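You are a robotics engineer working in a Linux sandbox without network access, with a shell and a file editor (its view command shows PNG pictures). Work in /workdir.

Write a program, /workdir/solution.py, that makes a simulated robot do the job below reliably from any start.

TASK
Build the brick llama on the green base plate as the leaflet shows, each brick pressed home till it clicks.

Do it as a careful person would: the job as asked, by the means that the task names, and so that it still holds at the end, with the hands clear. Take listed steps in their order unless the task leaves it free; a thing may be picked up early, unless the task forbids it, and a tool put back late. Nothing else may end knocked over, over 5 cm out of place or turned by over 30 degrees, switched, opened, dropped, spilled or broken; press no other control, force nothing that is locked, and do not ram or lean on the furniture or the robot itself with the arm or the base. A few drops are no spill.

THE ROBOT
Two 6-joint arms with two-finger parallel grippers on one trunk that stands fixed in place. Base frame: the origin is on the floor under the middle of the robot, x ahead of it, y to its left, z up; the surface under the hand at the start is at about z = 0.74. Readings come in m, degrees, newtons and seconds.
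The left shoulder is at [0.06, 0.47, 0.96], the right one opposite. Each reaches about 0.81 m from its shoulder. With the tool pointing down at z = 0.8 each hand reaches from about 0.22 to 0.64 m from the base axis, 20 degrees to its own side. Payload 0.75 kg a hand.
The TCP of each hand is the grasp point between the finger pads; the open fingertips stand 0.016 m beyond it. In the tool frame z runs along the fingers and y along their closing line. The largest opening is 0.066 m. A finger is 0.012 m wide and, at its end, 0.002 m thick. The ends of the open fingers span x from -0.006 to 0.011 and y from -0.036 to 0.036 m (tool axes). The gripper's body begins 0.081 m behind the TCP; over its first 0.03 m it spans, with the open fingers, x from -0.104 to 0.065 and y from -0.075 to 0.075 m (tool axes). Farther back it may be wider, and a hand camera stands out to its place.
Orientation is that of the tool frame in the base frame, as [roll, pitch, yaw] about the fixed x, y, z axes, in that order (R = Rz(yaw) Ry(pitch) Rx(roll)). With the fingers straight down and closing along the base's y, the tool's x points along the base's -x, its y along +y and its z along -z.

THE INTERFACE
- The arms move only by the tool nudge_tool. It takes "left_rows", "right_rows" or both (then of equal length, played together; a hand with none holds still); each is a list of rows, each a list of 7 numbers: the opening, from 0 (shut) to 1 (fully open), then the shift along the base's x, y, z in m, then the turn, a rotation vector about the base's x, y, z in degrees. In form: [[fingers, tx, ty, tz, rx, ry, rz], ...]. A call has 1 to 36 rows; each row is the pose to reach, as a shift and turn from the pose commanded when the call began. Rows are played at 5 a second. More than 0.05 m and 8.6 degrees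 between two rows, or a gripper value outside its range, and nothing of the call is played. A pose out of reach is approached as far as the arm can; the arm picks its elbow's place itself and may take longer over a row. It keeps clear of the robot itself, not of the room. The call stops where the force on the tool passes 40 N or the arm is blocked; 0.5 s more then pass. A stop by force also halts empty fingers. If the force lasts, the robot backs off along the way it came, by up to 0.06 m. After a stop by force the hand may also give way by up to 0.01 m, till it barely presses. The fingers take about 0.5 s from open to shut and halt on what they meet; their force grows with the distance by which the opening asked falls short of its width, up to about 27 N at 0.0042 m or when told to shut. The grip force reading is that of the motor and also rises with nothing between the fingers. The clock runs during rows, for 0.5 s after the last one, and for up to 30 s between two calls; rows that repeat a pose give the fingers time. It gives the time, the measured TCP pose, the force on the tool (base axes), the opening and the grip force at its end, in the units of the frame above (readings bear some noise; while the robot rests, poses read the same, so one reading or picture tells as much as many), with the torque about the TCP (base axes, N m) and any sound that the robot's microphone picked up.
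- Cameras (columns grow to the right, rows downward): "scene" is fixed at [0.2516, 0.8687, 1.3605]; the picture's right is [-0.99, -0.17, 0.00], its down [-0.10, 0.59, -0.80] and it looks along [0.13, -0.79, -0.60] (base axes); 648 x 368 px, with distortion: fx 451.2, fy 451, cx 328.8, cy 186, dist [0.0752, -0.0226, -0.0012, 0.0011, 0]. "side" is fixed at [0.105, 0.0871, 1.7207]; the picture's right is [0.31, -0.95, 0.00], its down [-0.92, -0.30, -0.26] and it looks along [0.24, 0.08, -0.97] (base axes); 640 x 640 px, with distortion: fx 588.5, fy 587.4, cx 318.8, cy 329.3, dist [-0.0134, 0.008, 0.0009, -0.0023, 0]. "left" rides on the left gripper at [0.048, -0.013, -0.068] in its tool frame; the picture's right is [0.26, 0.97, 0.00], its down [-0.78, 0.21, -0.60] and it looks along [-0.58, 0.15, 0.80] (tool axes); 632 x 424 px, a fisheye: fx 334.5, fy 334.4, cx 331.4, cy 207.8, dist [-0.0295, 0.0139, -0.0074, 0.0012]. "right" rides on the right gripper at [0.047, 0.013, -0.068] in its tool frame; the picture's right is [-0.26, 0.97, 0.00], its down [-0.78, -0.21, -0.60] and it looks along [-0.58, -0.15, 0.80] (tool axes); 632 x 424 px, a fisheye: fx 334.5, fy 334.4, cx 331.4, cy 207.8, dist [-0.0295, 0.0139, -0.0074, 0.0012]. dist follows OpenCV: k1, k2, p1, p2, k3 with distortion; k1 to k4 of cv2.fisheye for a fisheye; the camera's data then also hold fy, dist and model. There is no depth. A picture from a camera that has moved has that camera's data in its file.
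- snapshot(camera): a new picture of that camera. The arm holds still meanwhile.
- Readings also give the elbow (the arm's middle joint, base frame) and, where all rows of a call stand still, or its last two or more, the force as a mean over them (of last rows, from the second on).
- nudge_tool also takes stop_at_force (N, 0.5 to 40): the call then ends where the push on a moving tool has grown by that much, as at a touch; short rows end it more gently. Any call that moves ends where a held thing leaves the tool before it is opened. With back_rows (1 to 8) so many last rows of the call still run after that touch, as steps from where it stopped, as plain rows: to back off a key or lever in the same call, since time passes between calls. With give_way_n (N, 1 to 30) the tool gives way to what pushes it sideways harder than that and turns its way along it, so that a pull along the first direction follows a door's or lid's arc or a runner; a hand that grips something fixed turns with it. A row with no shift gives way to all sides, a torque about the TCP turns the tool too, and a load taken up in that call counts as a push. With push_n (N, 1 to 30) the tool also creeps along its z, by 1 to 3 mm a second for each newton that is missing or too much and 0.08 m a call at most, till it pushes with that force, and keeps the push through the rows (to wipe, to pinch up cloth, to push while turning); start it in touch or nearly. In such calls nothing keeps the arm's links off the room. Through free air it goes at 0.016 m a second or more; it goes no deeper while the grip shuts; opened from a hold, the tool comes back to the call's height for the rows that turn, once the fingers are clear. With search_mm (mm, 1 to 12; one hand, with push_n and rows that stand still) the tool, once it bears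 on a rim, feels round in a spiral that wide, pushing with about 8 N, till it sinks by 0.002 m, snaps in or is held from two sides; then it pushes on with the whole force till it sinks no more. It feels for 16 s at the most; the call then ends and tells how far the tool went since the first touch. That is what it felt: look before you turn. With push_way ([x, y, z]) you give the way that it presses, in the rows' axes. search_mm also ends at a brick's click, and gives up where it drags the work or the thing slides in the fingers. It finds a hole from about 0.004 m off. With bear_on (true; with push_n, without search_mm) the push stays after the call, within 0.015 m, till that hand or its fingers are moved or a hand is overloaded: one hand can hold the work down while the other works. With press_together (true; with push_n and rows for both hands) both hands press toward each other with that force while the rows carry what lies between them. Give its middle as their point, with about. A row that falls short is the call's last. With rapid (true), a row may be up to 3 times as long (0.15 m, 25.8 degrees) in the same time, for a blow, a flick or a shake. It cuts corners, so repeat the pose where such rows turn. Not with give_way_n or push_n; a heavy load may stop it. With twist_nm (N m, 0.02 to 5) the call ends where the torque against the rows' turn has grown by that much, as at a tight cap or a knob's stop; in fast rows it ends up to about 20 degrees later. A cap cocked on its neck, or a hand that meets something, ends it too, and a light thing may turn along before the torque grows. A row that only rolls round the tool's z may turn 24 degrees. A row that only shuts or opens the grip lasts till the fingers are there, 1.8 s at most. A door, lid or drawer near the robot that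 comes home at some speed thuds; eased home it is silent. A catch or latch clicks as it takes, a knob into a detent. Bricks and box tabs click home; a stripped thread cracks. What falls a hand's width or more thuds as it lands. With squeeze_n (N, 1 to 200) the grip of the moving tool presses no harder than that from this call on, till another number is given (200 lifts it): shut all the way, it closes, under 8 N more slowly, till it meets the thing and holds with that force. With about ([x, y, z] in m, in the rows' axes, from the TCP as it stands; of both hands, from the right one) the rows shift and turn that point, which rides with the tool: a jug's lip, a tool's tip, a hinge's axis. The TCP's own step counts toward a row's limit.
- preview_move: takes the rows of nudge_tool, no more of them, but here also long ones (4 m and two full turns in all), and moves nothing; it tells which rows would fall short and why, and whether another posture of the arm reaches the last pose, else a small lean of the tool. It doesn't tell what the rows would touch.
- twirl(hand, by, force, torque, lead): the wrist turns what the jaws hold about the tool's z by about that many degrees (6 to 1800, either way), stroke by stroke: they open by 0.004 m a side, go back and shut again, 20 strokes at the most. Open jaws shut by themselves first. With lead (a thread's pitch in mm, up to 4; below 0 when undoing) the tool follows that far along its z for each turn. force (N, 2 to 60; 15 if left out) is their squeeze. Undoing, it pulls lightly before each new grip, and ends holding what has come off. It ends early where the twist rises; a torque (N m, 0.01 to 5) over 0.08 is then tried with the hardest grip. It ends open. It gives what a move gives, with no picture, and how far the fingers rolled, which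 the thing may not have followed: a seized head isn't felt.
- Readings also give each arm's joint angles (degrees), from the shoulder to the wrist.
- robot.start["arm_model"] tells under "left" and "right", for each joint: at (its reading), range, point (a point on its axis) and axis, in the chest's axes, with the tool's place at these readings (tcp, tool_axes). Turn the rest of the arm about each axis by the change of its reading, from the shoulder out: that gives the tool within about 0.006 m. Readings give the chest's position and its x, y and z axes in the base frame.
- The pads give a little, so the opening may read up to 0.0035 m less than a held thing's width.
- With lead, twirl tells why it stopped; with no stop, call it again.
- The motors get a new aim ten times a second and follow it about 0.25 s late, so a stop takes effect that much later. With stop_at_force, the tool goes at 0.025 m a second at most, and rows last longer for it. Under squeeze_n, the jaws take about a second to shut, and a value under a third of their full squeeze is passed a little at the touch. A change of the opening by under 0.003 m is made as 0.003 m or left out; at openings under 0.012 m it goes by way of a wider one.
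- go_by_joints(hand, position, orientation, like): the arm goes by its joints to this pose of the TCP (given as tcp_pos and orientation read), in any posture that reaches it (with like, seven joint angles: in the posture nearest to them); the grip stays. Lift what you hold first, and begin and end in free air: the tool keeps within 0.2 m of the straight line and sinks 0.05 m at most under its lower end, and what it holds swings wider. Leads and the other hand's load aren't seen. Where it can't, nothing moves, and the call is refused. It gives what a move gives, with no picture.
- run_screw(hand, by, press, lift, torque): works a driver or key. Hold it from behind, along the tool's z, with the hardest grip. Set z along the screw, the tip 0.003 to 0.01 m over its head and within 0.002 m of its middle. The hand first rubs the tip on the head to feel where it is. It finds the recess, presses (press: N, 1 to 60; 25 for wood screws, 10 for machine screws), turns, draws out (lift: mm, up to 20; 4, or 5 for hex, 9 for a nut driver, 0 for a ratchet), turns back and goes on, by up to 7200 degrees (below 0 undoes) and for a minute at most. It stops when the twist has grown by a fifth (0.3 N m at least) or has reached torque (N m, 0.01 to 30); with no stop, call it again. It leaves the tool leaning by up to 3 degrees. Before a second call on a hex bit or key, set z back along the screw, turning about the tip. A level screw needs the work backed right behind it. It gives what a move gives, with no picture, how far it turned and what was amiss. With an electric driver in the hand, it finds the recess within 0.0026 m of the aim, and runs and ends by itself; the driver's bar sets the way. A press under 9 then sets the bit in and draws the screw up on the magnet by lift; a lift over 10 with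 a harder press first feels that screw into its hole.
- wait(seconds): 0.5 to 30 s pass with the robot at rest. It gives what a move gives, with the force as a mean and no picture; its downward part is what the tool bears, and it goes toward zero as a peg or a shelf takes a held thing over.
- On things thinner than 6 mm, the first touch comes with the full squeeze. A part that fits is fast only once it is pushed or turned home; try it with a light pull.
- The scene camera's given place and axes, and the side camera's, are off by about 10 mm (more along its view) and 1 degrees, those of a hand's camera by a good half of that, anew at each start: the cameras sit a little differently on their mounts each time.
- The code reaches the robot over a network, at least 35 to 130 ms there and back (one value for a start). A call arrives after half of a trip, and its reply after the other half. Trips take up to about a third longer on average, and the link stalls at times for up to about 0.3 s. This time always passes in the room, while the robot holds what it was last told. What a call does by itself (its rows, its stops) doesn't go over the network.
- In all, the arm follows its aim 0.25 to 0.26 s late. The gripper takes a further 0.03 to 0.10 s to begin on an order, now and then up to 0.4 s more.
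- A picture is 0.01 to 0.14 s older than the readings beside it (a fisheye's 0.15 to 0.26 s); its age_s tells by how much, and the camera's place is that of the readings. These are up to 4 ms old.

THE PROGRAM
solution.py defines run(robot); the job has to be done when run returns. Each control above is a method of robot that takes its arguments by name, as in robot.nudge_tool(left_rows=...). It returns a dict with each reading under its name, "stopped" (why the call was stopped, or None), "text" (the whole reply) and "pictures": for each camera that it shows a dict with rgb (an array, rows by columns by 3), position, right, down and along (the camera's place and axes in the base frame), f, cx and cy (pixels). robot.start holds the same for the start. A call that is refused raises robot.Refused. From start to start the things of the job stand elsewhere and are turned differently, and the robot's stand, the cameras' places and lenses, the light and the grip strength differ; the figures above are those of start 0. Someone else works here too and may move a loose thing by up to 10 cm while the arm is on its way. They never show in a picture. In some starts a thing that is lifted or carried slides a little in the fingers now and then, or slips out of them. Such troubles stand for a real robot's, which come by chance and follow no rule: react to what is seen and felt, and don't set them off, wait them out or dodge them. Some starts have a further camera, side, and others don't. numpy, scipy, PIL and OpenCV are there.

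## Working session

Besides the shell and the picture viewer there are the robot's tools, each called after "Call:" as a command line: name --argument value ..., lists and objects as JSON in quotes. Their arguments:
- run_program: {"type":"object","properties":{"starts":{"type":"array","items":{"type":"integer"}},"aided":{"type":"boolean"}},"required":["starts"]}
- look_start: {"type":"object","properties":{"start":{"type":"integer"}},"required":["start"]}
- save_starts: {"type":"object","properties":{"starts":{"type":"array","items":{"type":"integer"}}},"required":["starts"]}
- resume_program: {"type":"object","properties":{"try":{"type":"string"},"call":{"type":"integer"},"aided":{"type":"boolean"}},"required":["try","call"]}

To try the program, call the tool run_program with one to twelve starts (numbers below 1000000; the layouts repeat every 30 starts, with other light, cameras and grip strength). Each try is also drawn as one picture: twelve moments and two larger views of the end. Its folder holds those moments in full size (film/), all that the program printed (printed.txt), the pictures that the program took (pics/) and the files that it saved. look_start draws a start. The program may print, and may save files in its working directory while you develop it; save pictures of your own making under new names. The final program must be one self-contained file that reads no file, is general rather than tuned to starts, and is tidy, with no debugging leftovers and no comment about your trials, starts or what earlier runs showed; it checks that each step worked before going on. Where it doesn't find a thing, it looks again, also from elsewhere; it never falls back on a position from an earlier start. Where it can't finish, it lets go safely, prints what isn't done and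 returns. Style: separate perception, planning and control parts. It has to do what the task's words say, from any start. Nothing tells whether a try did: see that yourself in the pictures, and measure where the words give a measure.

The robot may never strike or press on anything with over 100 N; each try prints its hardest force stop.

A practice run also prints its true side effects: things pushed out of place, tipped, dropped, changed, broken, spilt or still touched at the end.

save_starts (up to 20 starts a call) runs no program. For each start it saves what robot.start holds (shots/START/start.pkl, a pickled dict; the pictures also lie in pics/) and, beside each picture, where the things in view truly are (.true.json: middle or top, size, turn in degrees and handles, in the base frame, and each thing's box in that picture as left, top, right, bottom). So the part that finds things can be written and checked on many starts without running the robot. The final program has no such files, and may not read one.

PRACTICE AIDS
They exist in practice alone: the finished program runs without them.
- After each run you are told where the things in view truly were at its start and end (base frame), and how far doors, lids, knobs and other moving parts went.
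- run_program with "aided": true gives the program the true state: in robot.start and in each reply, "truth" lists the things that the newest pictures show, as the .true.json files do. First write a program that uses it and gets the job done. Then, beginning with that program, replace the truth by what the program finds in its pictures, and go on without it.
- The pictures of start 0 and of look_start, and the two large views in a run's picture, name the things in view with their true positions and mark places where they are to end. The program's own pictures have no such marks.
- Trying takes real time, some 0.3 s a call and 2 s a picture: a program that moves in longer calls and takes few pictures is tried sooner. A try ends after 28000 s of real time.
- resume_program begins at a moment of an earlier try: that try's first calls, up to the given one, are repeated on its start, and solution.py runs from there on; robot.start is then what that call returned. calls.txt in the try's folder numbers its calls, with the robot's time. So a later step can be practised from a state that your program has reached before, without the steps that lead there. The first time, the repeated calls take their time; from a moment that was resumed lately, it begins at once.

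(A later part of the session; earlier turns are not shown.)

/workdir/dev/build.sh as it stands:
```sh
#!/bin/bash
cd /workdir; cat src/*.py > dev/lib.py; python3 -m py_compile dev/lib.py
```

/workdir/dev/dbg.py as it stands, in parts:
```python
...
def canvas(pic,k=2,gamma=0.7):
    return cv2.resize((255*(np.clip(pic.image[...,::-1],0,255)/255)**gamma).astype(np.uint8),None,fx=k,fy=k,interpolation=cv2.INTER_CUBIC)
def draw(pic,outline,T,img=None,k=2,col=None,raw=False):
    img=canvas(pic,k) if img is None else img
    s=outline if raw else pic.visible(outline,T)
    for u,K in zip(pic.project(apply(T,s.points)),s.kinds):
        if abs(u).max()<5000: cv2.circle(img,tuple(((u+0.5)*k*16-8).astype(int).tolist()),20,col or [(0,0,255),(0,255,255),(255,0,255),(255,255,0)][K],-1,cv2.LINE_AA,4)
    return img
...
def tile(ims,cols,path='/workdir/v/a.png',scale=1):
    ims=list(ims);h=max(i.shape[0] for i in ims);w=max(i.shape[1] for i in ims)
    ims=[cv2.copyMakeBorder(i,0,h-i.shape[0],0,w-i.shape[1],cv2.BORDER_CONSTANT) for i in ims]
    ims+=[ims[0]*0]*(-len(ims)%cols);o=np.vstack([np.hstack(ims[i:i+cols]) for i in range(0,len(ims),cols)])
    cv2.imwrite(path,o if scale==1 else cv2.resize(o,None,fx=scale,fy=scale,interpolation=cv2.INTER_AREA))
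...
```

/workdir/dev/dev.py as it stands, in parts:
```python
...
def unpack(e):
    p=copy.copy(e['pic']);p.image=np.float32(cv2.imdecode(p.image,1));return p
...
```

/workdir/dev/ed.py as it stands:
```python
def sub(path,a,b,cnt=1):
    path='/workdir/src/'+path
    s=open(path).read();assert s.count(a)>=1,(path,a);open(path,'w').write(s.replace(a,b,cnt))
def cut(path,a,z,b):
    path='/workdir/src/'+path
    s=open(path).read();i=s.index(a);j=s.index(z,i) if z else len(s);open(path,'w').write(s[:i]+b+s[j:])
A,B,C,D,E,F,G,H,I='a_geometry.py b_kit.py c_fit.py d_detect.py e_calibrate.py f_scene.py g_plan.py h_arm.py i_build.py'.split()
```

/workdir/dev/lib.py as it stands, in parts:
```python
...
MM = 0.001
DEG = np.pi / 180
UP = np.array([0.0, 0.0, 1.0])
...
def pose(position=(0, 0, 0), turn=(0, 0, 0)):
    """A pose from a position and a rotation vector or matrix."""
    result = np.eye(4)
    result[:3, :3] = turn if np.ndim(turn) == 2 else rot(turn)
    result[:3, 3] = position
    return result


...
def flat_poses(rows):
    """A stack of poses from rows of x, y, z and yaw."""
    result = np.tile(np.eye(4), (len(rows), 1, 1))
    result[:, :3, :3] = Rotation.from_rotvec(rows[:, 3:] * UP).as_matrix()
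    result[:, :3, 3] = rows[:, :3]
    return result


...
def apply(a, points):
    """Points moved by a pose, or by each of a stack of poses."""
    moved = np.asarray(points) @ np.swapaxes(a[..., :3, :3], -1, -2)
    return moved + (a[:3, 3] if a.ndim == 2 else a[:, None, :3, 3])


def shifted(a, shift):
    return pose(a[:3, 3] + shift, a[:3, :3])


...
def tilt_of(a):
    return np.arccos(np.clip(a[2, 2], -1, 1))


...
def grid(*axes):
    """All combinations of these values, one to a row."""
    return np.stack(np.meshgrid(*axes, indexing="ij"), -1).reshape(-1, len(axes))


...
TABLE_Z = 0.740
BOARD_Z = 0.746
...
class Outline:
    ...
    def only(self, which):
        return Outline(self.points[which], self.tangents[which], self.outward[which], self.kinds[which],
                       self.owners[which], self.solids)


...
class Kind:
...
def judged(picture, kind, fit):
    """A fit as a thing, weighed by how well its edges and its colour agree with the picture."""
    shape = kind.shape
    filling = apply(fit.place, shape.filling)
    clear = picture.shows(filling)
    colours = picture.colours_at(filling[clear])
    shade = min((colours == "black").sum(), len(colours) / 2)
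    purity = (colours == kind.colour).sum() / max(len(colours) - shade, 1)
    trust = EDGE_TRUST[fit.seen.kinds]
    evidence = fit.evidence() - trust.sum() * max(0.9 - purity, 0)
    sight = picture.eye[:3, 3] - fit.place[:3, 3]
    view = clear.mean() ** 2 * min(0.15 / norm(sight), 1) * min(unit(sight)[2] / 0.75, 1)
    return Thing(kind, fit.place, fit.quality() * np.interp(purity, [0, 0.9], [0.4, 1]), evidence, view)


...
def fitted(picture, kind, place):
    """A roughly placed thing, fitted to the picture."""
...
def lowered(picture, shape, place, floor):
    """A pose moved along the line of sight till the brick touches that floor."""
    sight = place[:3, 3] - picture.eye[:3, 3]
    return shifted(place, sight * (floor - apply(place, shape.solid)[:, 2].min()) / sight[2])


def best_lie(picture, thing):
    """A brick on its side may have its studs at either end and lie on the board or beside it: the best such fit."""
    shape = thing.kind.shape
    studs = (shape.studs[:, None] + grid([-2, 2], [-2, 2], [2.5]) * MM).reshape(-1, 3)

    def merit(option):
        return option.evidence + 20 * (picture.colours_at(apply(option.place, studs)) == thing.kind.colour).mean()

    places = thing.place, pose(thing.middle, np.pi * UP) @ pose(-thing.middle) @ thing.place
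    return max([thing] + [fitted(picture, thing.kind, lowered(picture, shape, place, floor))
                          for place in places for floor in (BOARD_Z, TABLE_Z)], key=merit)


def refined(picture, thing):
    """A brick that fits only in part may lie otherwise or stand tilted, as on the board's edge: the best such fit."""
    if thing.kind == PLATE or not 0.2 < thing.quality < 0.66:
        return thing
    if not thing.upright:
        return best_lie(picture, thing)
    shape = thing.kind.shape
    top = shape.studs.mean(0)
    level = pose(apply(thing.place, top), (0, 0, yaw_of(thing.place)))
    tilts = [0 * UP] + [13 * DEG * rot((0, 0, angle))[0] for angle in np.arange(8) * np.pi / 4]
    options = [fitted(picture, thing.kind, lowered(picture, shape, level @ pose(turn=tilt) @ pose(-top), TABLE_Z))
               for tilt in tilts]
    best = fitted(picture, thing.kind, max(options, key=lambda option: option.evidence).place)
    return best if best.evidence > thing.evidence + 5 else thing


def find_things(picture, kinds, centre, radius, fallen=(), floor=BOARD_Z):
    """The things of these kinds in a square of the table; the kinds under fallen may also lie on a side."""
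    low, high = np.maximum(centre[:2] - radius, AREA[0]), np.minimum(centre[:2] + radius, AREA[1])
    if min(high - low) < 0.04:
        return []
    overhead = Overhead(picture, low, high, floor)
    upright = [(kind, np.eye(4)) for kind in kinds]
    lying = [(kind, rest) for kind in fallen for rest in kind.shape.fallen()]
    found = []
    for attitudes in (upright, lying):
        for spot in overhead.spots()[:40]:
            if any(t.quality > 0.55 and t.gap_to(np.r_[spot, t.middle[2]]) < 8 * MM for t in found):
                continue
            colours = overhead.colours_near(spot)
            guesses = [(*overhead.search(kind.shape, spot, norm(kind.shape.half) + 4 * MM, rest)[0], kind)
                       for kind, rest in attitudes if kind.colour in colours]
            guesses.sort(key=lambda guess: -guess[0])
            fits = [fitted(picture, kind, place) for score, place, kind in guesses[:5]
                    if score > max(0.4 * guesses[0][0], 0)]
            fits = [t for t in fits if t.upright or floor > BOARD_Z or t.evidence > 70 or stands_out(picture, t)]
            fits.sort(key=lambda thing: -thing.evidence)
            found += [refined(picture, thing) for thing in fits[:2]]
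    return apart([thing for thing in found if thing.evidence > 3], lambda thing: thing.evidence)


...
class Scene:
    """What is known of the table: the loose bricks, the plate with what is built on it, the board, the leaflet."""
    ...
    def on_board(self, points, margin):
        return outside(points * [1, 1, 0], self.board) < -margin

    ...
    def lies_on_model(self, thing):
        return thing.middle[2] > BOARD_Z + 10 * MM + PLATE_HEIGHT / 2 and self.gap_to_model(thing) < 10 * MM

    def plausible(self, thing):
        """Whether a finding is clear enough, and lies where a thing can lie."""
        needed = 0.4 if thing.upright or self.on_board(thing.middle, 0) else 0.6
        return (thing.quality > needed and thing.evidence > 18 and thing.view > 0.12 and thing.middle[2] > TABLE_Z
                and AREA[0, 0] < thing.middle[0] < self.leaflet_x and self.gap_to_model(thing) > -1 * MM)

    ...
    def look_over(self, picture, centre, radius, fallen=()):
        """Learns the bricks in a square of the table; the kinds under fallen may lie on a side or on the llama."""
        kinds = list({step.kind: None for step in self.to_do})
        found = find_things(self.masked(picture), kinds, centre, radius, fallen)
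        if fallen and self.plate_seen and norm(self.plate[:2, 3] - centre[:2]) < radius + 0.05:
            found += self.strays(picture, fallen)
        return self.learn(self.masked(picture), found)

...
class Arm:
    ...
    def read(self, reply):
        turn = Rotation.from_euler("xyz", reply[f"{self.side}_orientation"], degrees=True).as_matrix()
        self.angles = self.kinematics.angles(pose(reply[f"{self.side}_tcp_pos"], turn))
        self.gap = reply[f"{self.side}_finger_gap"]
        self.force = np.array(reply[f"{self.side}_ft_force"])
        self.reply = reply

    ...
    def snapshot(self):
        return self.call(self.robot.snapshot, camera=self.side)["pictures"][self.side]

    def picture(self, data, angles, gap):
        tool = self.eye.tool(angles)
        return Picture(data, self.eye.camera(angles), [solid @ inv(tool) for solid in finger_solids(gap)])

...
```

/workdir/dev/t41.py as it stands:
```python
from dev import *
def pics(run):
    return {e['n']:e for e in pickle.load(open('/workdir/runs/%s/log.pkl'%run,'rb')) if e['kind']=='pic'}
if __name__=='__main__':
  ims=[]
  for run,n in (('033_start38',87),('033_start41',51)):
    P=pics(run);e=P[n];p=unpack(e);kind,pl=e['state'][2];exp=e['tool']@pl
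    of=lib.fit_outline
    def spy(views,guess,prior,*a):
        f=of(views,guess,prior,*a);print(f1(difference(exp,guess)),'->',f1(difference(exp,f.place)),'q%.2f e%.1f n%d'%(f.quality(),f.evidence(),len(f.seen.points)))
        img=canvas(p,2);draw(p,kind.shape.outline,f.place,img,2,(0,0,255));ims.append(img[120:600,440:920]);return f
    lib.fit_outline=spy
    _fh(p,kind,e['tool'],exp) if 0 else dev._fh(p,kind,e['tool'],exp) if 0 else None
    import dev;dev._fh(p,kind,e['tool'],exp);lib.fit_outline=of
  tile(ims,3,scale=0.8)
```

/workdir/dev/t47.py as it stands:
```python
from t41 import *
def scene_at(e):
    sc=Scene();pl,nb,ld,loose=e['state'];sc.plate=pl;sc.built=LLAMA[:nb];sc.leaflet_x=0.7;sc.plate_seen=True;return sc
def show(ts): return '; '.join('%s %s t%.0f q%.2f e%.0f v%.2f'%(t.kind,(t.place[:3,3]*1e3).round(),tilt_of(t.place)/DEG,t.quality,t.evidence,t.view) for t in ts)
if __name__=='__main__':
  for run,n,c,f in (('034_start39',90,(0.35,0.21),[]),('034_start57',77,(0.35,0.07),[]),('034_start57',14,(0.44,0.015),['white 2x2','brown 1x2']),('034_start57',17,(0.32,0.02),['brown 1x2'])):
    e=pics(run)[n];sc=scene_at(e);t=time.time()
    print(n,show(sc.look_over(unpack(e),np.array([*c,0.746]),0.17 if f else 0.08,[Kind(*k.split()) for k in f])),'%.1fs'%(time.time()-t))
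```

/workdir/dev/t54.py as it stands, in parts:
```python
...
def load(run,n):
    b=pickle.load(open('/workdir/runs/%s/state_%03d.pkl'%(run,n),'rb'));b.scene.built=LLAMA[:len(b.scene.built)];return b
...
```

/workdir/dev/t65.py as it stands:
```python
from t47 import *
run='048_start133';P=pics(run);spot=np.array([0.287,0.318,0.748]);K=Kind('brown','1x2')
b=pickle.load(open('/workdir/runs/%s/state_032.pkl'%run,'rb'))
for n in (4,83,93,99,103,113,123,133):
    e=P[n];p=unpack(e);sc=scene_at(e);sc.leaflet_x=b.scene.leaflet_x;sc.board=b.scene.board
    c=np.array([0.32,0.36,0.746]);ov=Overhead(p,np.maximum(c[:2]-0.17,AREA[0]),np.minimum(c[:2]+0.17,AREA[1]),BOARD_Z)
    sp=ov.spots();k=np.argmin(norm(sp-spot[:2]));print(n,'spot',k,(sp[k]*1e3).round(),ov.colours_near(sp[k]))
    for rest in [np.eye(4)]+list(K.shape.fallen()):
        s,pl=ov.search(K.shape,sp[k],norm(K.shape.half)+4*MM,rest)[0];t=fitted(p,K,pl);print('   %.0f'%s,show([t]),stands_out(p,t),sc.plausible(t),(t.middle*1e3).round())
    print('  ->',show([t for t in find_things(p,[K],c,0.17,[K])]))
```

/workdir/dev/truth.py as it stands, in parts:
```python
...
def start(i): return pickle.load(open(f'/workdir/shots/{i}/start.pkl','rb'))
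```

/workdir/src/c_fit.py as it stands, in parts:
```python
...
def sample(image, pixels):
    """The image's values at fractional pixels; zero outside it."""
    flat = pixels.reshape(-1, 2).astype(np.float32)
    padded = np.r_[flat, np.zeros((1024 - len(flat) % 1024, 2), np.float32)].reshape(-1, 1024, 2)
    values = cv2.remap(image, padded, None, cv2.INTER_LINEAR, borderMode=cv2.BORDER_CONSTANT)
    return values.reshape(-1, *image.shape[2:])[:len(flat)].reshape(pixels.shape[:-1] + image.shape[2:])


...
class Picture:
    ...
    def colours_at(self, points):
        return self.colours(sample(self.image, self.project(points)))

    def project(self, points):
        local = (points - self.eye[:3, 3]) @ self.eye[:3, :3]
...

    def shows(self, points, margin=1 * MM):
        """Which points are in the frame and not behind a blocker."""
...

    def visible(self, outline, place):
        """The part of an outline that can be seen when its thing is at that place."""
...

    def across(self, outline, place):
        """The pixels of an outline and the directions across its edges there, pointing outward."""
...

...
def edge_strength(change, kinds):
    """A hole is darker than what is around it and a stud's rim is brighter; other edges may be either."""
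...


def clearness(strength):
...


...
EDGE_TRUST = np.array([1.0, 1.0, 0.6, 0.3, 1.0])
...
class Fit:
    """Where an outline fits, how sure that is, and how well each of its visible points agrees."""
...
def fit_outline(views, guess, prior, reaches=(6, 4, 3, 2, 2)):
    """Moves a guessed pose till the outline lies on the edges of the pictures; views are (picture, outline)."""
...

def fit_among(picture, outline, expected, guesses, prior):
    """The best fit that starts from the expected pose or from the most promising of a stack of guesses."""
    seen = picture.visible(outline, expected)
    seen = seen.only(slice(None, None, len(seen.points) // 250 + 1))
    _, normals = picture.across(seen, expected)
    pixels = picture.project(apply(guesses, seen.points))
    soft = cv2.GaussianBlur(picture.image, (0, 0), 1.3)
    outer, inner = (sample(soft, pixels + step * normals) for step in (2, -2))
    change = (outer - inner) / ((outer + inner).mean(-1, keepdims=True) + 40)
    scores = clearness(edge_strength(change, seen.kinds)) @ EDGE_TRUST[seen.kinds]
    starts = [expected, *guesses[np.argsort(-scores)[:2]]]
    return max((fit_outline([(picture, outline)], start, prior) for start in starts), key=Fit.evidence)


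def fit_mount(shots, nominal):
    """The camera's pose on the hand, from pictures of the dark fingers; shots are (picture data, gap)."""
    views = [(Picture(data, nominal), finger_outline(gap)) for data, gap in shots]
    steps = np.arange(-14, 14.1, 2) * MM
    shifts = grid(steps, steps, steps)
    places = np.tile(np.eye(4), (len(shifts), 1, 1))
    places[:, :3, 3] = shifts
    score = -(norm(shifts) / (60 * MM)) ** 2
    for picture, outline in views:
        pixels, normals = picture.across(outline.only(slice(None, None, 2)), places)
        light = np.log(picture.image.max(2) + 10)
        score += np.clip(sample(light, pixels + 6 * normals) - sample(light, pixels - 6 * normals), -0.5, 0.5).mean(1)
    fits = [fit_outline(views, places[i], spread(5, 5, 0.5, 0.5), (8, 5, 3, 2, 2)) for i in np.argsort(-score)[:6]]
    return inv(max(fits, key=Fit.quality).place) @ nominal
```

```bash
cd /workdir/dev && python3 - <<'E'
from ed import *
cut(D,'def best_lie(','def refined(','''def best_lie(picture, thing):
    """A fallen brick may have its studs at either end and lie on the board or beside it: the best such fit."""
    shape = thing.kind.shape
    about_face = pose(thing.middle, np.pi * UP) @ pose(-thing.middle)
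    places = [shifted(turn @ thing.place, slide * MM * thing.place[:3, 2])
              for turn in (np.eye(4), about_face) for slide in (-3, 0, 3)]
    options = [fitted(picture, thing.kind, lowered(picture, shape, place, floor))
               for place in places for floor in (BOARD_Z, TABLE_Z)]
    return max([thing] + options, key=lambda option: option.evidence)


''')
sub(D,'''    trust = EDGE_TRUST[fit.seen.kinds]
    evidence = fit.evidence() - trust.sum() * max(0.9 - purity, 0)
''','''    trust = EDGE_TRUST[fit.seen.kinds]
    evidence = fit.evidence() - trust.sum() * max(0.9 - purity, 0)
    if tilt_of(fit.place) > 35 * DEG:
        studs = apply(fit.place, np.concatenate(shape.studs[:, None] + grid([-2, 2], [-2, 2], [2.5]) * MM))
        evidence -= 20 * (picture.shows(studs) & ~np.isin(picture.colours_at(studs), (kind.colour, "black"))).mean()
''')
sub(D,"for thing in fits[:2]]","for thing in fits[:2 if attitudes is upright else 4]]")
E
sh build.sh; time python3 t65.py | grep -- '->'
```

```text
  -> brown 1x2 [275. 308. 749.] t90 q0.58 e24 v0.65
  -> brown 1x2 [275. 308. 749.] t92 q0.65 e30 v0.65
  -> brown 1x2 [275. 308. 749.] t91 q0.62 e27 v0.65
  -> 
  -> brown 1x2 [275. 308. 751.] t91 q0.61 e27 v0.66
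  -> brown 1x2 [275. 308. 748.] t90 q0.64 e29 v0.65
  -> brown 1x2 [275. 308. 754.] t96 q0.62 e31 v0.67
  -> brown 1x2 [275. 308. 749.] t90 q0.61 e27 v0.66
real	0m11.286s
user	0m11.348s
sys	0m0.152s
```

```bash
cd /workdir/dev && python3 - <<'E'
from ed import *
sub(F,'''        needed = 0.4 if thing.upright or self.on_board(thing.middle, 0) else 0.6
''','''        like_the_table = thing.kind.colour == "white" and not thing.upright and not self.on_board(thing.middle, 0)
        needed = 0.6 if like_the_table else 0.4
''')
E
sh build.sh; cd ..; for r in runs/04[5-8]_* runs/03[4-9]_* runs/04[0-4]_*; do [ -f $r/notes.txt ] && [ -f $r/log.pkl ] && [ -f $r/state_032.pkl ] && echo $r $(grep -c 'look #' $r/notes.txt); done | awk '$2>3' | tr '\n' ';'
```

```text
runs/046_start125 6;runs/048_start133 68;runs/048_start138 4;runs/034_start57 8;runs/035_start54 16;runs/036_start33 70;runs/036_start52 112;runs/038_start66 52;runs/038_start67 70;runs/039_start72 31;runs/039_start74 5;runs/040_start81 23;runs/040_start82 51;runs/044_start114 31;runs/044_start117 8;runs/044_start118 4;
```

```bash
cd /workdir/dev && cat > t69.py <<'E'
from t47 import *
import re
for spec in sys.argv[1:]:
    run,cnt=spec.split(':')
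    P=pics(run);b=pickle.load(open('/workdir/runs/%s/state_032.pkl'%run,'rb'))
    looks=re.findall(r'look #(\d+) \[ *(\S+?) +(\S+?) *\]',open('/workdir/runs/%s/notes.txt'%run).read())
    for n,x,y in looks[:int(cnt)]:
        e=P[int(n)];sc=scene_at(e);sc.leaflet_x=b.scene.leaflet_x;sc.board=b.scene.board;t=time.time()
        F=[Kind('white','2x2'),Kind('brown','1x2'),Kind('white','slope'),Kind('brown','2x2'),Kind('pink','2x2'),Kind('yellow','round'),Kind('beige','2x3')]
        Scene.to_do=property(lambda s:LLAMA)
        f=sc.look_over(unpack(e),np.array([float(x),float(y),746])/1e3,0.17,F)
        bad=[x for x in f if not x.upright]
        if bad: print(run[-3:],n,'L%d'%len(sc.built),'%.0fs'%(time.time()-t),show(bad),[bool(sc.lies_on_model(x)) for x in bad] or '',flush=True)
    print(run,'done %.0fs'%(time.time()-t))
E
(OMP_NUM_THREADS=1 timeout 560 python3 t69.py 048_start133:18 036_start33:10 > /tmp/a.txt 2>&1 &) ; OMP_NUM_THREADS=1 timeout 560 python3 t69.py 038_start66:10 036_start52:10 046_start125:6 > /tmp/b.txt 2>&1; sleep 5; cat /tmp/a.txt /tmp/b.txt | cut -c1-250
```

```text
133 83 L12 6s brown 1x2 [275. 308. 749.] t91 q0.68 e36 v0.65 [False]
048_start133 done 5s
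t33 53 L6 51s white slope [362.  -6. 761.] t140 q0.83 e83 v0.78; white 2x2 [569. 203. 763.] t179 q0.45 e25 v0.27 [False, False]
t33 56 L6 18s white slope [336. -84. 762.] t140 q0.85 e85 v0.72 [False]
t33 59 L6 15s white slope [322. -84. 762.] t140 q0.78 e71 v0.72 [False]
036_start33 done 15s
t66 30 L4 20s pink 2x2 [287. 159. 769.] t179 q0.55 e41 v0.53 [False]
t66 31 L4 18s white 2x2 [506. 100. 762.] t91 q0.48 e33 v0.69 [False]
t66 32 L4 26s white 2x2 [507. 100. 759.] t91 q0.45 e28 v0.70 [False]
t66 36 L4 30s white 2x2 [458. 164. 764.] t94 q0.49 e19 v0.23 [True]
038_start66 done 5s
t52 7 L1 18s brown 2x2 [512.  78. 768.] t179 q0.80 e80 v0.65; white slope [430. 256. 761.] t143 q0.42 e19 v0.46 [False, False]
t52 10 L1 16s brown 2x2 [541.  -0. 760.] t90 q0.59 e55 v0.66 [False]
t52 11 L1 17s brown 2x2 [541.  -1. 760.] t89 q0.53 e40 v0.68 [False]
t52 12 L1 30s brown 2x2 [540.  -1. 760.] t90 q0.66 e60 v0.59 [False]
t52 13 L1 30s brown 2x2 [538.  -2. 757.] t88 q0.61 e48 v0.46 [False]
t52 14 L1 19s brown 2x2 [550.   2. 762.] t89 q0.60 e47 v0.40 [False]
036_start52 done 13s
125 2 L0 13s brown 2x2 [469. 204. 763.] t178 q0.48 e29 v0.31 [False]
046_start125 done 35s
```

```bash
cd /workdir/dev && cp lib.py lib_new.py && cp final_047.py lib.py && (OMP_NUM_THREADS=1 timeout 560 python3 t69.py 048_start133:18 036_start33:10 > /tmp/a.txt 2>&1 &) ; OMP_NUM_THREADS=1 timeout 560 python3 t69.py 038_start66:10 036_start52:10 046_start125:6 > /tmp/b.txt 2>&1; sleep 5; cp lib_new.py lib.py; cat /tmp/a.txt /tmp/b.txt | cut -c1-250
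```

```text
048_start133 done 9s
t33 19 L2 32s white slope [391.  17. 769.] t145 q0.43 e19 v0.75 [True]
t33 53 L6 88s white slope [362.  -6. 761.] t140 q0.83 e83 v0.78; white slope [561. 196. 770.] t179 q0.42 e20 v0.28 [False, False]
t66 30 L4 16s pink 2x2 [299. 156. 762.] t87 q0.45 e23 v0.56 [False]
t66 31 L4 13s white 2x2 [506.  99. 762.] t91 q0.47 e31 v0.69 [False]
t66 32 L4 20s white 2x2 [505. 100. 763.] t90 q0.45 e29 v0.71 [False]
t66 35 L4 14s white 2x2 [467. 151. 762.] t88 q0.48 e31 v0.57 [False]
038_start66 done 10s
t52 7 L1 26s brown 2x2 [512.  78. 768.] t179 q0.80 e80 v0.65 [False]
t52 10 L1 33s brown 2x2 [541.  -1. 761.] t89 q0.55 e45 v0.66 [False]
t52 11 L1 39s brown 2x2 [540.  -1. 761.] t89 q0.53 e41 v0.68 [False]
t52 12 L1 61s brown 2x2 [541.  -1. 760.] t90 q0.56 e44 v0.59 [False]
t52 13 L1 46s brown 2x2 [540.  -1. 761.] t89 q0.67 e65 v0.45 [False]
t52 14 L1 29s brown 2x2 [540.  -0. 761.] t90 q0.72 e75 v0.43 [False]
```

```bash
cd /workdir/dev && cat > t70.py <<'E'
from t47 import *
ims=[]
for run,n,K,c in (('038_start66',30,Kind('pink','2x2'),(.29,.157)),('036_start52',13,Kind('brown','2x2'),(.54,0)),('036_start52',14,Kind('brown','2x2'),(.54,0)),('036_start52',11,Kind('brown','2x2'),(.54,0)),('038_start66',32,Kind('white','2x2'),(.506,.1)),('038_start66',35,Kind('white','2x2'),(.467,.151))):
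    p=unpack(pics(run)[n]);ts=find_things(p,[K],np.array([*c,.746]),0.06,[K]);print(n,show(ts))
    img=canvas(p,4)
    for t in ts: draw(p,K.shape.outline,t.place,img,4,(0,255,0))
    u=(p.project(np.array([[*c,.76]]))[0]*4).astype(int);ims.append(cv2.getRectSubPix(img,(400,400),tuple(map(float,u))))
tile(ims,3,scale=1)
E
python3 t70.py
```

```text
30 pink 2x2 [284. 160. 746.] t1 q0.71 e72 v0.51
13 brown 2x2 [539.  -1. 756.] t88 q0.61 e48 v0.46
14 brown 2x2 [545.   1. 762.] t89 q0.64 e56 v0.41
11 brown 2x2 [541.  -1. 760.] t89 q0.53 e40 v0.68
32 white 2x2 [507. 100. 759.] t91 q0.45 e28 v0.70; white 2x2 [458.  61. 744.] t11 q0.39 e15 v0.68
35 white 2x2 [467. 150. 762.] t88 q0.47 e31 v0.57; white 2x2 [472. 207. 765.] t179 q0.35 e9 v0.56; white 2x2 [439. 114. 747.] t13 q0.31 e3 v0.56
```

View /workdir/v/a.png

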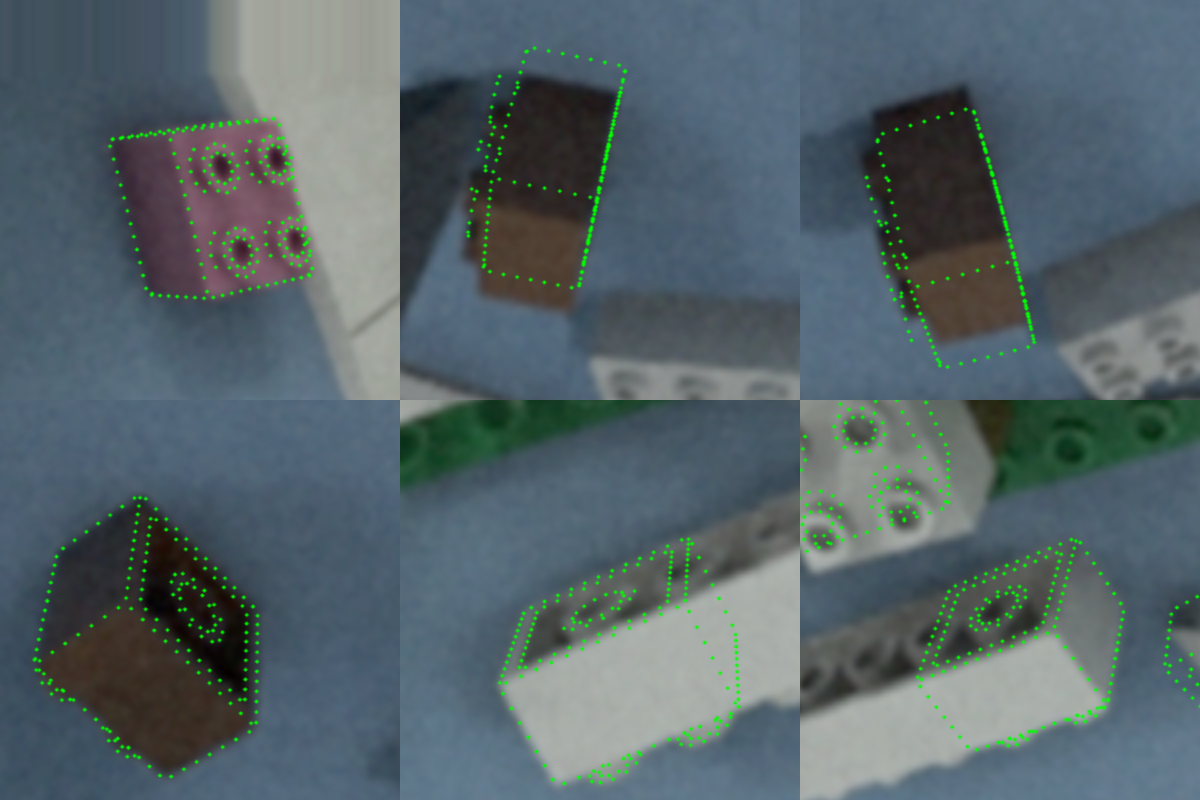

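```bash
cd /workdir/dev && python3 - <<'E'
from ed import *
cut(C,'def fit_among(','def fit_mount(','''def best_guesses(picture, outline, expected, guesses):
    """The two of a stack of poses near the expected one that put most of the outline on edges."""
    seen = picture.visible(outline, expected)
    seen = seen.only(slice(None, None, len(seen.points) // 250 + 1))
    _, normals = picture.across(seen, expected)
    pixels = picture.project(apply(guesses, seen.points))
    soft = cv2.GaussianBlur(picture.image, (0, 0), 1.3)
    outer, inner = (sample(soft, pixels + step * normals) for step in (2, -2))
    change = (outer - inner) / ((outer + inner).mean(-1, keepdims=True) + 40)
    return guesses[np.argsort(-clearness(edge_strength(change, seen.kinds)) @ EDGE_TRUST[seen.kinds])[:2]]


def fit_among(picture, outline, expected, guesses, prior):
    """The best fit that starts from the expected pose or from the most promising of a stack of guesses."""
    starts = [expected, *best_guesses(picture, outline, expected, guesses)]
    return max((fit_outline([(picture, outline)], start, prior) for start in starts), key=Fit.evidence)


''')
cut(D,'def best_lie(','def refined(','''def best_lie(picture, thing):
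    """A fallen brick may have its studs at either end and lie on the board or beside it: the best such fit."""
    shape, options = thing.kind.shape, [thing]
    steps = np.arange(-7.5, 8, 1.5) * MM
    for yaw, floor in grid([0, np.pi], [BOARD_Z, TABLE_Z]):
        place = lowered(picture, shape, pose(thing.middle, yaw * UP) @ pose(-thing.middle) @ thing.place, floor)
        starts = best_guesses(picture, shape.outline, place, flat_poses(grid(steps, steps, [0], [0])) @ place)
        options += [fitted(picture, thing.kind, start) for start in starts]
    return max(options, key=lambda option: option.evidence)


''')
E
sh build.sh; python3 t70.py;  time python3 t65.py | grep -- '->'
```

```text
30 pink 2x2 [284. 160. 746.] t1 q0.71 e72 v0.51
13 brown 2x2 [540.  -1. 761.] t89 q0.77 e79 v0.45
14 brown 2x2 [542.   0. 759.] t90 q0.84 e92 v0.42
11 brown 2x2 [541.  -1. 760.] t89 q0.53 e40 v0.68
32 white 2x2 [507. 100. 760.] t91 q0.45 e28 v0.70; white 2x2 [458.  61. 744.] t11 q0.39 e15 v0.68
35 white 2x2 [467. 150. 762.] t88 q0.47 e31 v0.57; white 2x2 [439. 114. 747.] t13 q0.31 e3 v0.56
  -> brown 1x2 [275. 308. 749.] t90 q0.58 e25 v0.65
  -> brown 1x2 [275. 308. 749.] t92 q0.64 e29 v0.65
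  -> brown 1x2 [269. 328. 756.] t95 q0.56 e31 v0.68
  -> 
  -> brown 1x2 [275. 308. 751.] t91 q0.60 e27 v0.66
  -> brown 1x2 [274. 308. 749.] t92 q0.60 e28 v0.65
  -> brown 1x2 [275. 308. 751.] t96 q0.63 e31 v0.66
  -> brown 1x2 [275. 308. 750.] t90 q0.61 e30 v0.66
real	0m15.392s
user	0m13.306s
sys	0m0.286s
```

```bash
cd /workdir && cat runs/047_start138/printed.txt | head -30; sed -n 205,262p runs/047_start138/calls.txt | cut -c1-200; ls runs/047_start138/pics | tail -70 | tr '\n' ' '
```

```text
Mishap: the right arm did not get there: stopped in row 12 (right hand): the held thing left the tool; the commanded pose is now the measured one.
Mishap: the fingers do not get round the brick.
Mishap: the fingers do not get round the brick.
Mishap: the fingers do not get round the brick.
Mishap: the fingers do not get round the brick.
Mishap: the fingers do not get round the brick.
Mishap: the fingers do not get round the brick.
Mishap: the fingers do not get round the brick.
Not built: white 2x6, red 2x2, white slope, white 2x3, yellow round, pink 2x2, white 2x2, beige 2x3, brown 1x2, white slope
205 729.6 s nudge_tool
206 735.3 s nudge_tool
207 740.9 s nudge_tool
208 741.0 s snapshot
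209 747.5 s nudge_tool
210 750.4 s nudge_tool
211 753.4 s nudge_tool
212 754.8 s nudge_tool
213 756.7 s nudge_tool
214 759.3 s nudge_tool
215 759.3 s snapshot
216 796.5 s nudge_tool
217 796.5 s snapshot
218 800.7 s nudge_tool
219 803.3 s nudge_tool
220 806.0 s nudge_tool
221 807.2 s nudge_tool
222 809.4 s nudge_tool
223 815.5 s nudge_tool
224 815.6 s snapshot
225 851.9 s nudge_tool
226 852.0 s snapshot
227 857.0 s nudge_tool
228 858.4 s nudge_tool
229 860.5 s nudge_tool
230 867.7 s nudge_tool
231 867.8 s snapshot
232 899.5 s nudge_tool
233 899.6 s snapshot
234 906.0 s nudge_tool
235 907.2 s nudge_tool
236 909.5 s nudge_tool
237 911.9 s nudge_tool
238 911.9 s snapshot
239 949.1 s nudge_tool
240 949.1 s snapshot
241 953.3 s nudge_tool
242 954.4 s nudge_tool
243 956.8 s nudge_tool
244 962.9 s nudge_tool
245 963.0 s snapshot
246 999.3 s nudge_tool
247 999.4 s snapshot
248 1004.2 s nudge_tool
249 1005.5 s nudge_tool
250 1013.3 s nudge_tool
251 1014.3 s nudge_tool
252 1014.3 s snapshot
253 1038.2 s nudge_tool
254 1038.2 s snapshot
255 1044.1 s nudge_tool
256 1050.1 s nudge_tool
162_right.json 162_right.png 165_right.json 165_right.png 167_right.json 167_right.png 170_right.json 170_right.png 172_right.json 172_right.png 175_right.json 175_right.png 177_right.json 177_right.png 185_right.json 185_right.png 190_right.json 190_right.png 193_right.json 193_right.png 199_right.json 199_right.png 206_right.json 206_right.png 208_right.json 208_right.png 213_right.json 213_right.png 216_right.json 216_right.png 218_right.json 218_right.png 220_right.json 220_right.png 227_right.json 227_right.png 232_right.json 232_right.png 235_right.json 235_right.png 237_right.json 237_right.png 239_right.json 239_right.png 247_left.json 247_left.png 254_left.json 254_left.png 257_left.json 257_left.png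 264_left.json 264_left.png 267_left.json 267_left.png 272_left.json 272_left.png 275_left.json 275_left.png 280_left.json 280_left.png 283_left.json 283_left.png 288_left.json 288_left.png 291_left.json 291_left.png 296_left.json 296_left.png 298_left.json 298_left.png 
```

```bash
cd /workdir && cat > solution.py <<'E'
def run(robot):
    print(robot.start["text"])
    for camera in ("left", "scene"):
        robot.snapshot(camera=camera)
    r = robot.nudge_tool(left_rows=[[robot.start["left_finger_gap"] / 0.066, 0, 0, 0, 0, 0, 0]] * 2)
    print(r["text"])
E
```

```text
(no output)
```

Call:
resume_program --try "047_start138" --call 227

```text
start 138: the program ran to its end; ended at 858 s after 3 calls; force stops 0; side effects: none; picture: runs/049_start138/film.png
truly, at the start (base frame, m): green base plate middle [0.558, 0.091, 0.751], turned -179.0 degrees; brown two-by-two brick middle [0.316, 0.067, 0.758], turned 73.0 degrees; brown two-by-two brick middle [0.376, -0.189, 0.758], turned -102.0 degrees; white two-by-two brick middle [0.491, -0.193, 0.758], turned 70.0 degrees; white two-by-two brick middle [0.31, -0.052, 0.758], turned 43.0 degrees; white two-by-six brick middle [0.582, 0.019, 0.758], turned -6.0 degrees; white two-by-two sloped brick middle [0.327, 0.01, 0.758], turned 48.0 degrees; red two-by-two brick middle [0.483, 0.201, 0.758], turned 34.0 degrees; white two-by-three brick middle [0.576, -0.106, 0.758], turned -137.0 degrees; yellow round brick middle [0.385, 0.106, 0.758], turned 107.0 degrees; pink two-by-two brick middle [0.581, 0.238, 0.758], turned -69.0 degrees; white two-by-two brick middle [0.329, 0.14, 0.758], turned 54.0 degrees; beige two-by-three brick middle [0.501, -0.003, 0.758], turned -97.0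 degrees; white two-by-two sloped brick middle [0.421, 0.189, 0.758], turned 61.0 degrees; brown one-by-two brick middle [0.577, 0.181, 0.758], turned 100.0 degrees; folded teal t-shirt middle [0.455, -0.39, 0.771], turned -89.0 degrees
truly, at the end (base frame, m): green base plate middle [0.427, -0.08, 0.751], turned 150.0 degrees; brown two-by-two brick middle [0.413, -0.072, 0.764], turned -120.0 degrees; brown two-by-two brick middle [0.468, -0.103, 0.764], turned -120.0 degrees; white two-by-two brick middle [0.413, -0.072, 0.783], turned 60.0 degrees; white two-by-two brick middle [0.468, -0.103, 0.783], turned -120.0 degrees; white two-by-six brick middle [0.582, 0.019, 0.758], turned -6.0 degrees; white two-by-two sloped brick middle [0.327, 0.01, 0.758], turned 48.0 degrees; red two-by-two brick middle [0.483, 0.201, 0.758], turned 34.0 degrees; white two-by-three brick middle [0.57, -0.213, 0.758], turned -90.0 degrees; yellow round brick middle [0.385, 0.106, 0.758], turned 107.0 degrees; pink two-by-two brick middle [0.581, 0.238, 0.758], turned -69.0 degrees; white two-by-two brick middle [0.329, 0.14, 0.758], turned 54.0 degrees; beige two-by-three brick middle [0.501, -0.003, 0.758], turned -97.0 degrees; white two-by-two sloped brick middle [0.421, 0.189, 0.758], turned 61.0 degrees; brown one-by-two brick middle [0.577, 0.181, 0.758], turned 100.0 degrees; blue play board middle [0.569, 0.001, 0.743], turned -91.0 degrees
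truly, parts that move: linen box right latch turns from 0 (shut) to 120 (open) degrees: 118 at the start, 118 to 118 on the way, 118 at the end
clock: 857.0
left_tcp_pos: [0.5765, 0.0121, 0.784]
left_orientation: [-177.1, -40.6, -8.2]
left_ft_force: [-3.2, 2.8, 1.3]
left_wrist_torque: [0.04, 0.04, 0.02]
left_finger_gap: 0.051
left_grasp_force: 0.0
left_joint angles: [49.3, 69.6, 0.0, 34.7, -36.8, 51.0, -120.5]
left_elbow: [0.2569, 0.2409, 1.0088]
right_tcp_pos: [0.2929, -0.4786, 1.0031]
right_orientation: [-176.4, -0.1, -179.8]
right_ft_force: [-0.3, 0.1, -0.3]
right_wrist_torque: [-0.01, 0.0, -0.02]
right_finger_gap: 0.0515
right_grasp_force: 0.2
right_joint angles: [1.0, -22.7, 0.0, 123.7, -3.6, 79.3, 1.5]
right_elbow: [-0.001, -0.4711, 1.26]
left joints allow a turn about the tool's z of: [50.0, -290.0]
chest position: [0.0, 0.0001, 0.9599]
chest axes: [[1.0, 0.0, 0.0], [0.0, 1.0, 0.0], [0.0, 0.0, 1.0]]
clock: 858.1
left_tcp_pos: [0.5767, 0.0123, 0.7838]
left_orientation: [-177.1, -40.6, -8.2]
left_ft_force: [-2.7, 2.6, 2.1]
left_mean force: [-2.49, 2.72, 1.73]
left_wrist_torque: [0.04, 0.03, 0.05]
left_finger_gap: 0.051
left_grasp_force: 0.1
left_joint angles: [49.3, 69.6, 0.0, 34.7, -36.8, 51.0, -120.5]
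left_elbow: [0.2569, 0.2409, 1.0088]
right_tcp_pos: [0.2929, -0.4786, 1.0031]
right_orientation: [-176.4, -0.1, -179.8]
right_ft_force: [-0.4, -0.2, -0.1]
right_mean force: [0.17, 0.21, -0.07]
right_wrist_torque: [0.01, -0.02, 0.02]
right_finger_gap: 0.0515
right_grasp_force: 0.1
right_joint angles: [1.0, -22.7, 0.0, 123.7, -3.6, 79.3, 1.5]
right_elbow: [-0.001, -0.4711, 1.26]
left joints allow a turn about the tool's z of: [50.0, -290.0]
chest position: [0.0, 0.0001, 0.9599]
chest axes: [[1.0, 0.0, 0.0], [0.0, 1.0, 0.0], [0.0, 0.0, 1.0]]
```

```bash
cd /workdir && cp dev/final_047.py solution.py; ls runs/049_start138/pics; python3 - <<'E'
import cv2,glob,numpy as np
fs=sorted(glob.glob('/workdir/runs/049_start138/pics/*.png'));print(fs)
a=cv2.imread([f for f in fs if 'left' in f][-1]);b=cv2.imread([f for f in fs if 'scene' in f][-1]);c=cv2.imread('/workdir/runs/047_start138/pics/257_left.png')
b=cv2.resize(b[60:244,200:524],None,fx=2,fy=2,interpolation=cv2.INTER_CUBIC);B=np.zeros((424,648,3),np.uint8);B[:368]=b
cv2.imwrite('/workdir/v/a.png',np.hstack([c,a,B]))
E
cat src/a_geometry.py | sed -n 95,214p; cat src/e_calibrate.py
```

```text
270_left.json
270_left.png
271_scene.json
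271_scene.png
['/workdir/runs/049_start138/pics/270_left.png', '/workdir/runs/049_start138/pics/271_scene.png']
def strides(a, b, shift, turn=7 * DEG):
    """How many steps of at most this shift and turn lead from one pose to another."""
    step = difference(a, b)
    return int(max(norm(step[:3]) / shift, norm(step[3:]) / turn)) + 1


def yaw_of(a):
    return np.arctan2(a[1, 0], a[0, 0])


def tilt_of(a):
    return np.arccos(np.clip(a[2, 2], -1, 1))


def norm(vectors):
    return np.linalg.norm(vectors, axis=-1)


def unit(vectors):
    return vectors / (norm(vectors)[..., None] + 1e-12)


def grid(*axes):
    """All combinations of these values, one to a row."""
    return np.stack(np.meshgrid(*axes, indexing="ij"), -1).reshape(-1, len(axes))


def hull_planes(corners):
    """The faces of a convex solid as rows (normal, offset), negative inside."""
    return np.unique(ConvexHull(corners).equations.round(7), axis=0)


def outside(points, planes):
    """About how far points lie outside a convex solid; negative inside."""
    return (points @ planes[:, :3].T + planes[:, 3]).max(-1)


def tool_axes(heading, lean):
    """The tool with its fingers down, leaning their tips toward the heading."""
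    return rot((0, 0, heading)) @ rot((0, -lean, 0)) @ np.diag([-1.0, 1.0, -1.0])


class Kinematics:
    """An arm as waist, shoulder, elbow and a roll-pitch-roll wrist."""

    FLANGE = np.array([[0.0, 0.0, 1.0], [0.0, 1.0, 0.0], [-1.0, 0.0, 0.0]])

    def __init__(self, start, side):
        model = start["arm_model"][side]
        chest = pose(start["chest position"], np.array(start["chest axes"]).T)
        real = [i for i, (low, high) in enumerate(model["range"]) if high > low]
        points = apply(chest, model["point"])[real]
        tool = chest @ pose(model["tcp"], rotvec(np.array(model["tool_axes"]).T))
        self.shoulder = points[1]
        self.upper = norm(points[2] - points[1])
        self.fore = norm(points[4] - points[2])
        self.hand = norm(tool[:3, 3] - points[4])
        angles = self.angles(tool)
        axes = (np.array(model["axis"]) @ chest[:3, :3].T)[real]
        signs = np.sign((self.jacobian(angles)[3:].T * axes).sum(1))
        room = (np.array(model["range"]) - np.array(model["at"])[:, None])[real] * DEG
        self.limits = np.sort(angles[:, None] + signs[:, None] * room, axis=1)

    def wrist(self, tool):
        return tool[..., :3, 3] - self.hand * tool[..., :3, 2]

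    def elbow(self, angles):
        return self.shoulder + self.upper * (rot((0, 0, angles[0])) @ rot((0, angles[1], 0)))[:, 0]

    def slack(self, tool):
        """How much farther the arm could stretch before it is nearly straight or the shoulder is at its stop."""
        to = self.wrist(tool) - self.shoulder
        out, up = norm(to[..., :2]), to[..., 2]
        lowest = 0.9 * DEG - self.limits[1, 1]
        at_stop = self.fore - np.hypot(out - self.upper * np.cos(lowest), up - self.upper * np.sin(lowest))
        straight = self.upper + self.fore - 8 * MM - norm(to)
        return np.minimum(straight, np.where((up < out * np.tan(lowest)) & (out > self.upper), at_stop, np.inf))

    def angles(self, tool):
        """The joint angles for a tool pose, with the elbow up."""
        to = self.wrist(tool) - self.shoulder
        a, b = self.upper, self.fore
        bend = np.arccos(np.clip((to @ to - a * a - b * b) / (2 * a * b), -1, 1))
        waist = np.arctan2(to[1], to[0])
        lift = -np.arctan2(to[2], np.hypot(to[0], to[1])) - np.arctan2(b * np.sin(bend), a + b * np.cos(bend))
        w = (rot((0, 0, waist)) @ rot((0, lift + bend, 0))).T @ tool[:3, :3] @ self.FLANGE.T
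        return np.array([waist, lift, bend, np.arctan2(w[1, 0], -w[2, 0]),
                         np.arccos(np.clip(w[0, 0], -1, 1)), np.arctan2(w[0, 1], w[0, 2])])

    def tool(self, angles):
        """The tool pose at these joint angles."""
        upper = rot((0, 0, angles[0])) @ rot((0, angles[1], 0))
        fore = upper @ rot((0, angles[2], 0))
        hand = fore @ rot((angles[3], 0, 0)) @ rot((0, angles[4], 0)) @ rot((angles[5], 0, 0))
        place = self.shoulder + self.upper * upper[:, 0] + self.fore * fore[:, 0] + self.hand * hand[:, 0]
        return pose(place, hand @ self.FLANGE)

    def jacobian(self, angles):
        here = self.tool(angles)
        columns = [self.tool(angles + 1e-5 * step) for step in np.eye(6)]
        return np.array([np.r_[(c - here)[:3, 3], rotvec(c[:3, :3] @ here[:3, :3].T)] for c in columns]).T / 1e-5

    def line(self, start, goal, stride=0.03):
        """Joint angles along a straight line between two tool poses."""
        count = strides(start, goal, stride)
        return np.array([self.angles(between(start, goal, (k + 1) / count)) for k in range(count)])

    def arc(self, start, goal, stride=0.035):
        """Joint angles in even steps from one set to another."""
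        stations = [self.tool(angles) for angles in np.linspace(start, goal, 7)]
        count = sum(strides(a, b, stride / 6, 1.2 * DEG) for a, b in zip(stations, stations[1:])) // 6
        return np.linspace(start, goal, max(count, int(abs(goal - start).max() / (10 * DEG)) + 1) + 1)[1:]

    def reaches(self, tool, slack):
        """Whether the arm reaches a pose with that much slack, and with its joints clear of their stops."""
        if self.slack(tool) < slack:
            return False
        angles = self.angles(tool)
        margin = np.minimum(angles - self.limits[:, 0], self.limits[:, 1] - angles)
        return margin[1] > 0.7 * DEG and margin[[0, 2, 3, 4, 5]].min() > 7 * DEG and angles[4] > 8 * DEG


# ----- Calibration -----

class Eye:
    """Where an arm's tool and camera truly are, given the angles that its motors read.

    Its errors are the six joints' offsets, then the shift and turn of the camera on its mount.
    """

    def __init__(self, kinematics, mount):
        self.kinematics = kinematics
        self.mount = mount
        self.errors = np.zeros(12)

    @property
    def offsets(self):
        return self.errors[:6]

    def tool(self, angles):
        return self.kinematics.tool(angles + self.offsets)

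    def camera(self, angles):
        return self.tool(angles) @ self.mount @ pose(self.errors[6:9], self.errors[9:])


@dataclass(eq=False)
class Shot:
    """A picture with the arm's readings, and the things found in it."""

    eye: Eye
    angles: np.ndarray
    picture: Picture
    things: list = field(default_factory=list)

    def correct(self):
        """Moves the picture and its things to where the eye's present errors put them."""
        change = self.eye.camera(self.angles) @ inv(self.picture.eye)
        self.picture.eye = change @ self.picture.eye
        self.picture.blockers = [planes @ inv(change) for planes in self.picture.blockers]
        for thing in self.things:
            thing.place = change @ thing.place


def landmarks_of(shots):
    """Groups the clear findings of the shots by thing, as lists of (number of the shot, thing, its place)."""
    findings = [(k, t) for k, shot in enumerate(shots) for t in shot.things if t.evidence > 15 and t.quality > 0.45]
    groups = []
    for k, thing in sorted(findings, key=lambda finding: -finding[1].evidence):
        options = []
        for group in groups:
            _, first, there = group[0]
            if first.kind == thing.kind and all(k != other for other, _, _ in group):
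                place = thing.kind.shape.turned_like(thing.place, there)
                step = difference(there, place)
                options.append((norm(step[:2]) / (35 * MM) + abs(step[5]) / (25 * DEG), group, place))
        misfit, group, place = min(options, key=lambda option: option[0], default=(2, None, None))
        if misfit < 1:
            group.append((k, thing, place))
        else:
            groups.append([(k, thing, thing.place)])
    return groups


def calibrate(shots):
    """Finds the joint and mount errors with which all shots show the same things, lying on the board."""
    eyes = list(dict.fromkeys(shot.eye for shot in shots))
    groups = landmarks_of(shots)
    if not groups:
        return
    sightings = [(k, n, thing.kind.shape.box[[0, 3, 5, 6]], place)
                 for n, group in enumerate(groups) for k, thing, place in group]
    which_shot, which_group, corners = (np.array([sighting[i] for sighting in sightings]) for i in range(3))
    rays = unit(np.array([apply(inv(shots[k].picture.eye) @ place, box) for k, _, box, place in sightings]))
    error_size = np.tile(np.repeat([2 * DEG, 0.7 * MM, 0.3 * DEG], [6, 3, 3]), len(eyes))
    count = len(error_size)

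    def adopt(values):
        for eye, errors in zip(eyes, values[:count].reshape(-1, 12)):
            eye.errors = errors

    def misfit(values, width):
        adopt(values)
        marks = values[count:].reshape(-1, 6)
        turns = Rotation.from_euler("xyz", marks[:, 3:]).as_matrix()
        points = corners @ turns[which_group].transpose(0, 2, 1) + marks[which_group, None, :3]
        cameras = np.array([inv(shot.eye.camera(shot.angles)) for shot in shots])
        seen = (unit(apply(cameras[which_shot], points)) - rays).reshape(len(rays), -1) / 0.002
        lying = (marks[:, 2:5] - [BOARD_Z, 0, 0]) / [0.4 * MM, 0.5 * DEG, 0.5 * DEG]
        softened = [part / np.sqrt(1 + (norm(part)[:, None] / width) ** 2) for part in (seen, lying)]
        return np.r_[softened[0].ravel(), softened[1].ravel(), values[:count] / error_size]

    values = np.r_[np.concatenate([eye.errors for eye in eyes]),
                   np.ravel([(*group[0][2][:2, 3], BOARD_Z, 0, 0, yaw_of(group[0][2])) for group in groups])]
    for width in (100, 15, 4):
        values = least_squares(misfit, values, x_scale=0.01, max_nfev=8, args=(width,)).x
    adopt(values)
    for shot in shots:
        shot.correct()
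```

View /workdir/v/a.png

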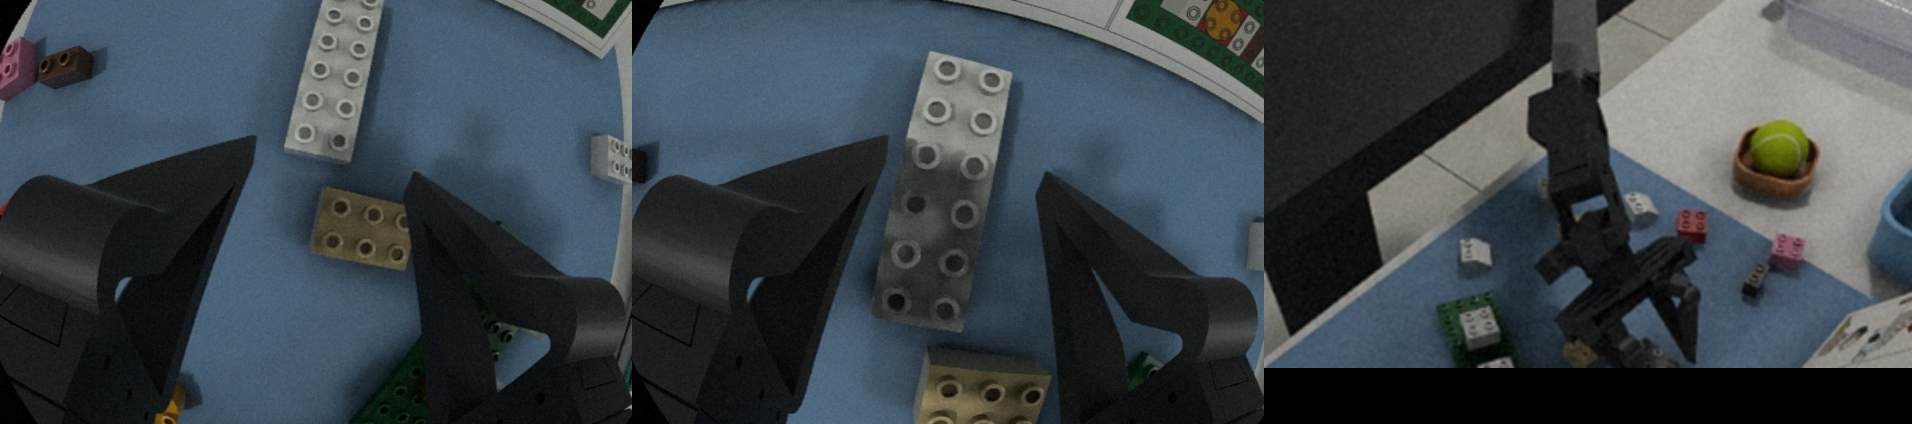

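```bash
cd /workdir && cat > solution.py <<'E'
def run(robot):
    print("\n".join(l for l in robot.start["text"].split("\n") if not l.startswith(("right_", "chest"))))
E
python3 -c "
import pickle;s=pickle.load(open('shots/18/start.pkl','rb'));print(s['arm_model']['left']['range'])"
```

```text
[[-175.0, 175.0], [-104.0, 70.0], [0.0, 0.0], [2.0, 178.0], [-175.0, 175.0], [-105.0, 126.0], [-175.0, 175.0]]
```

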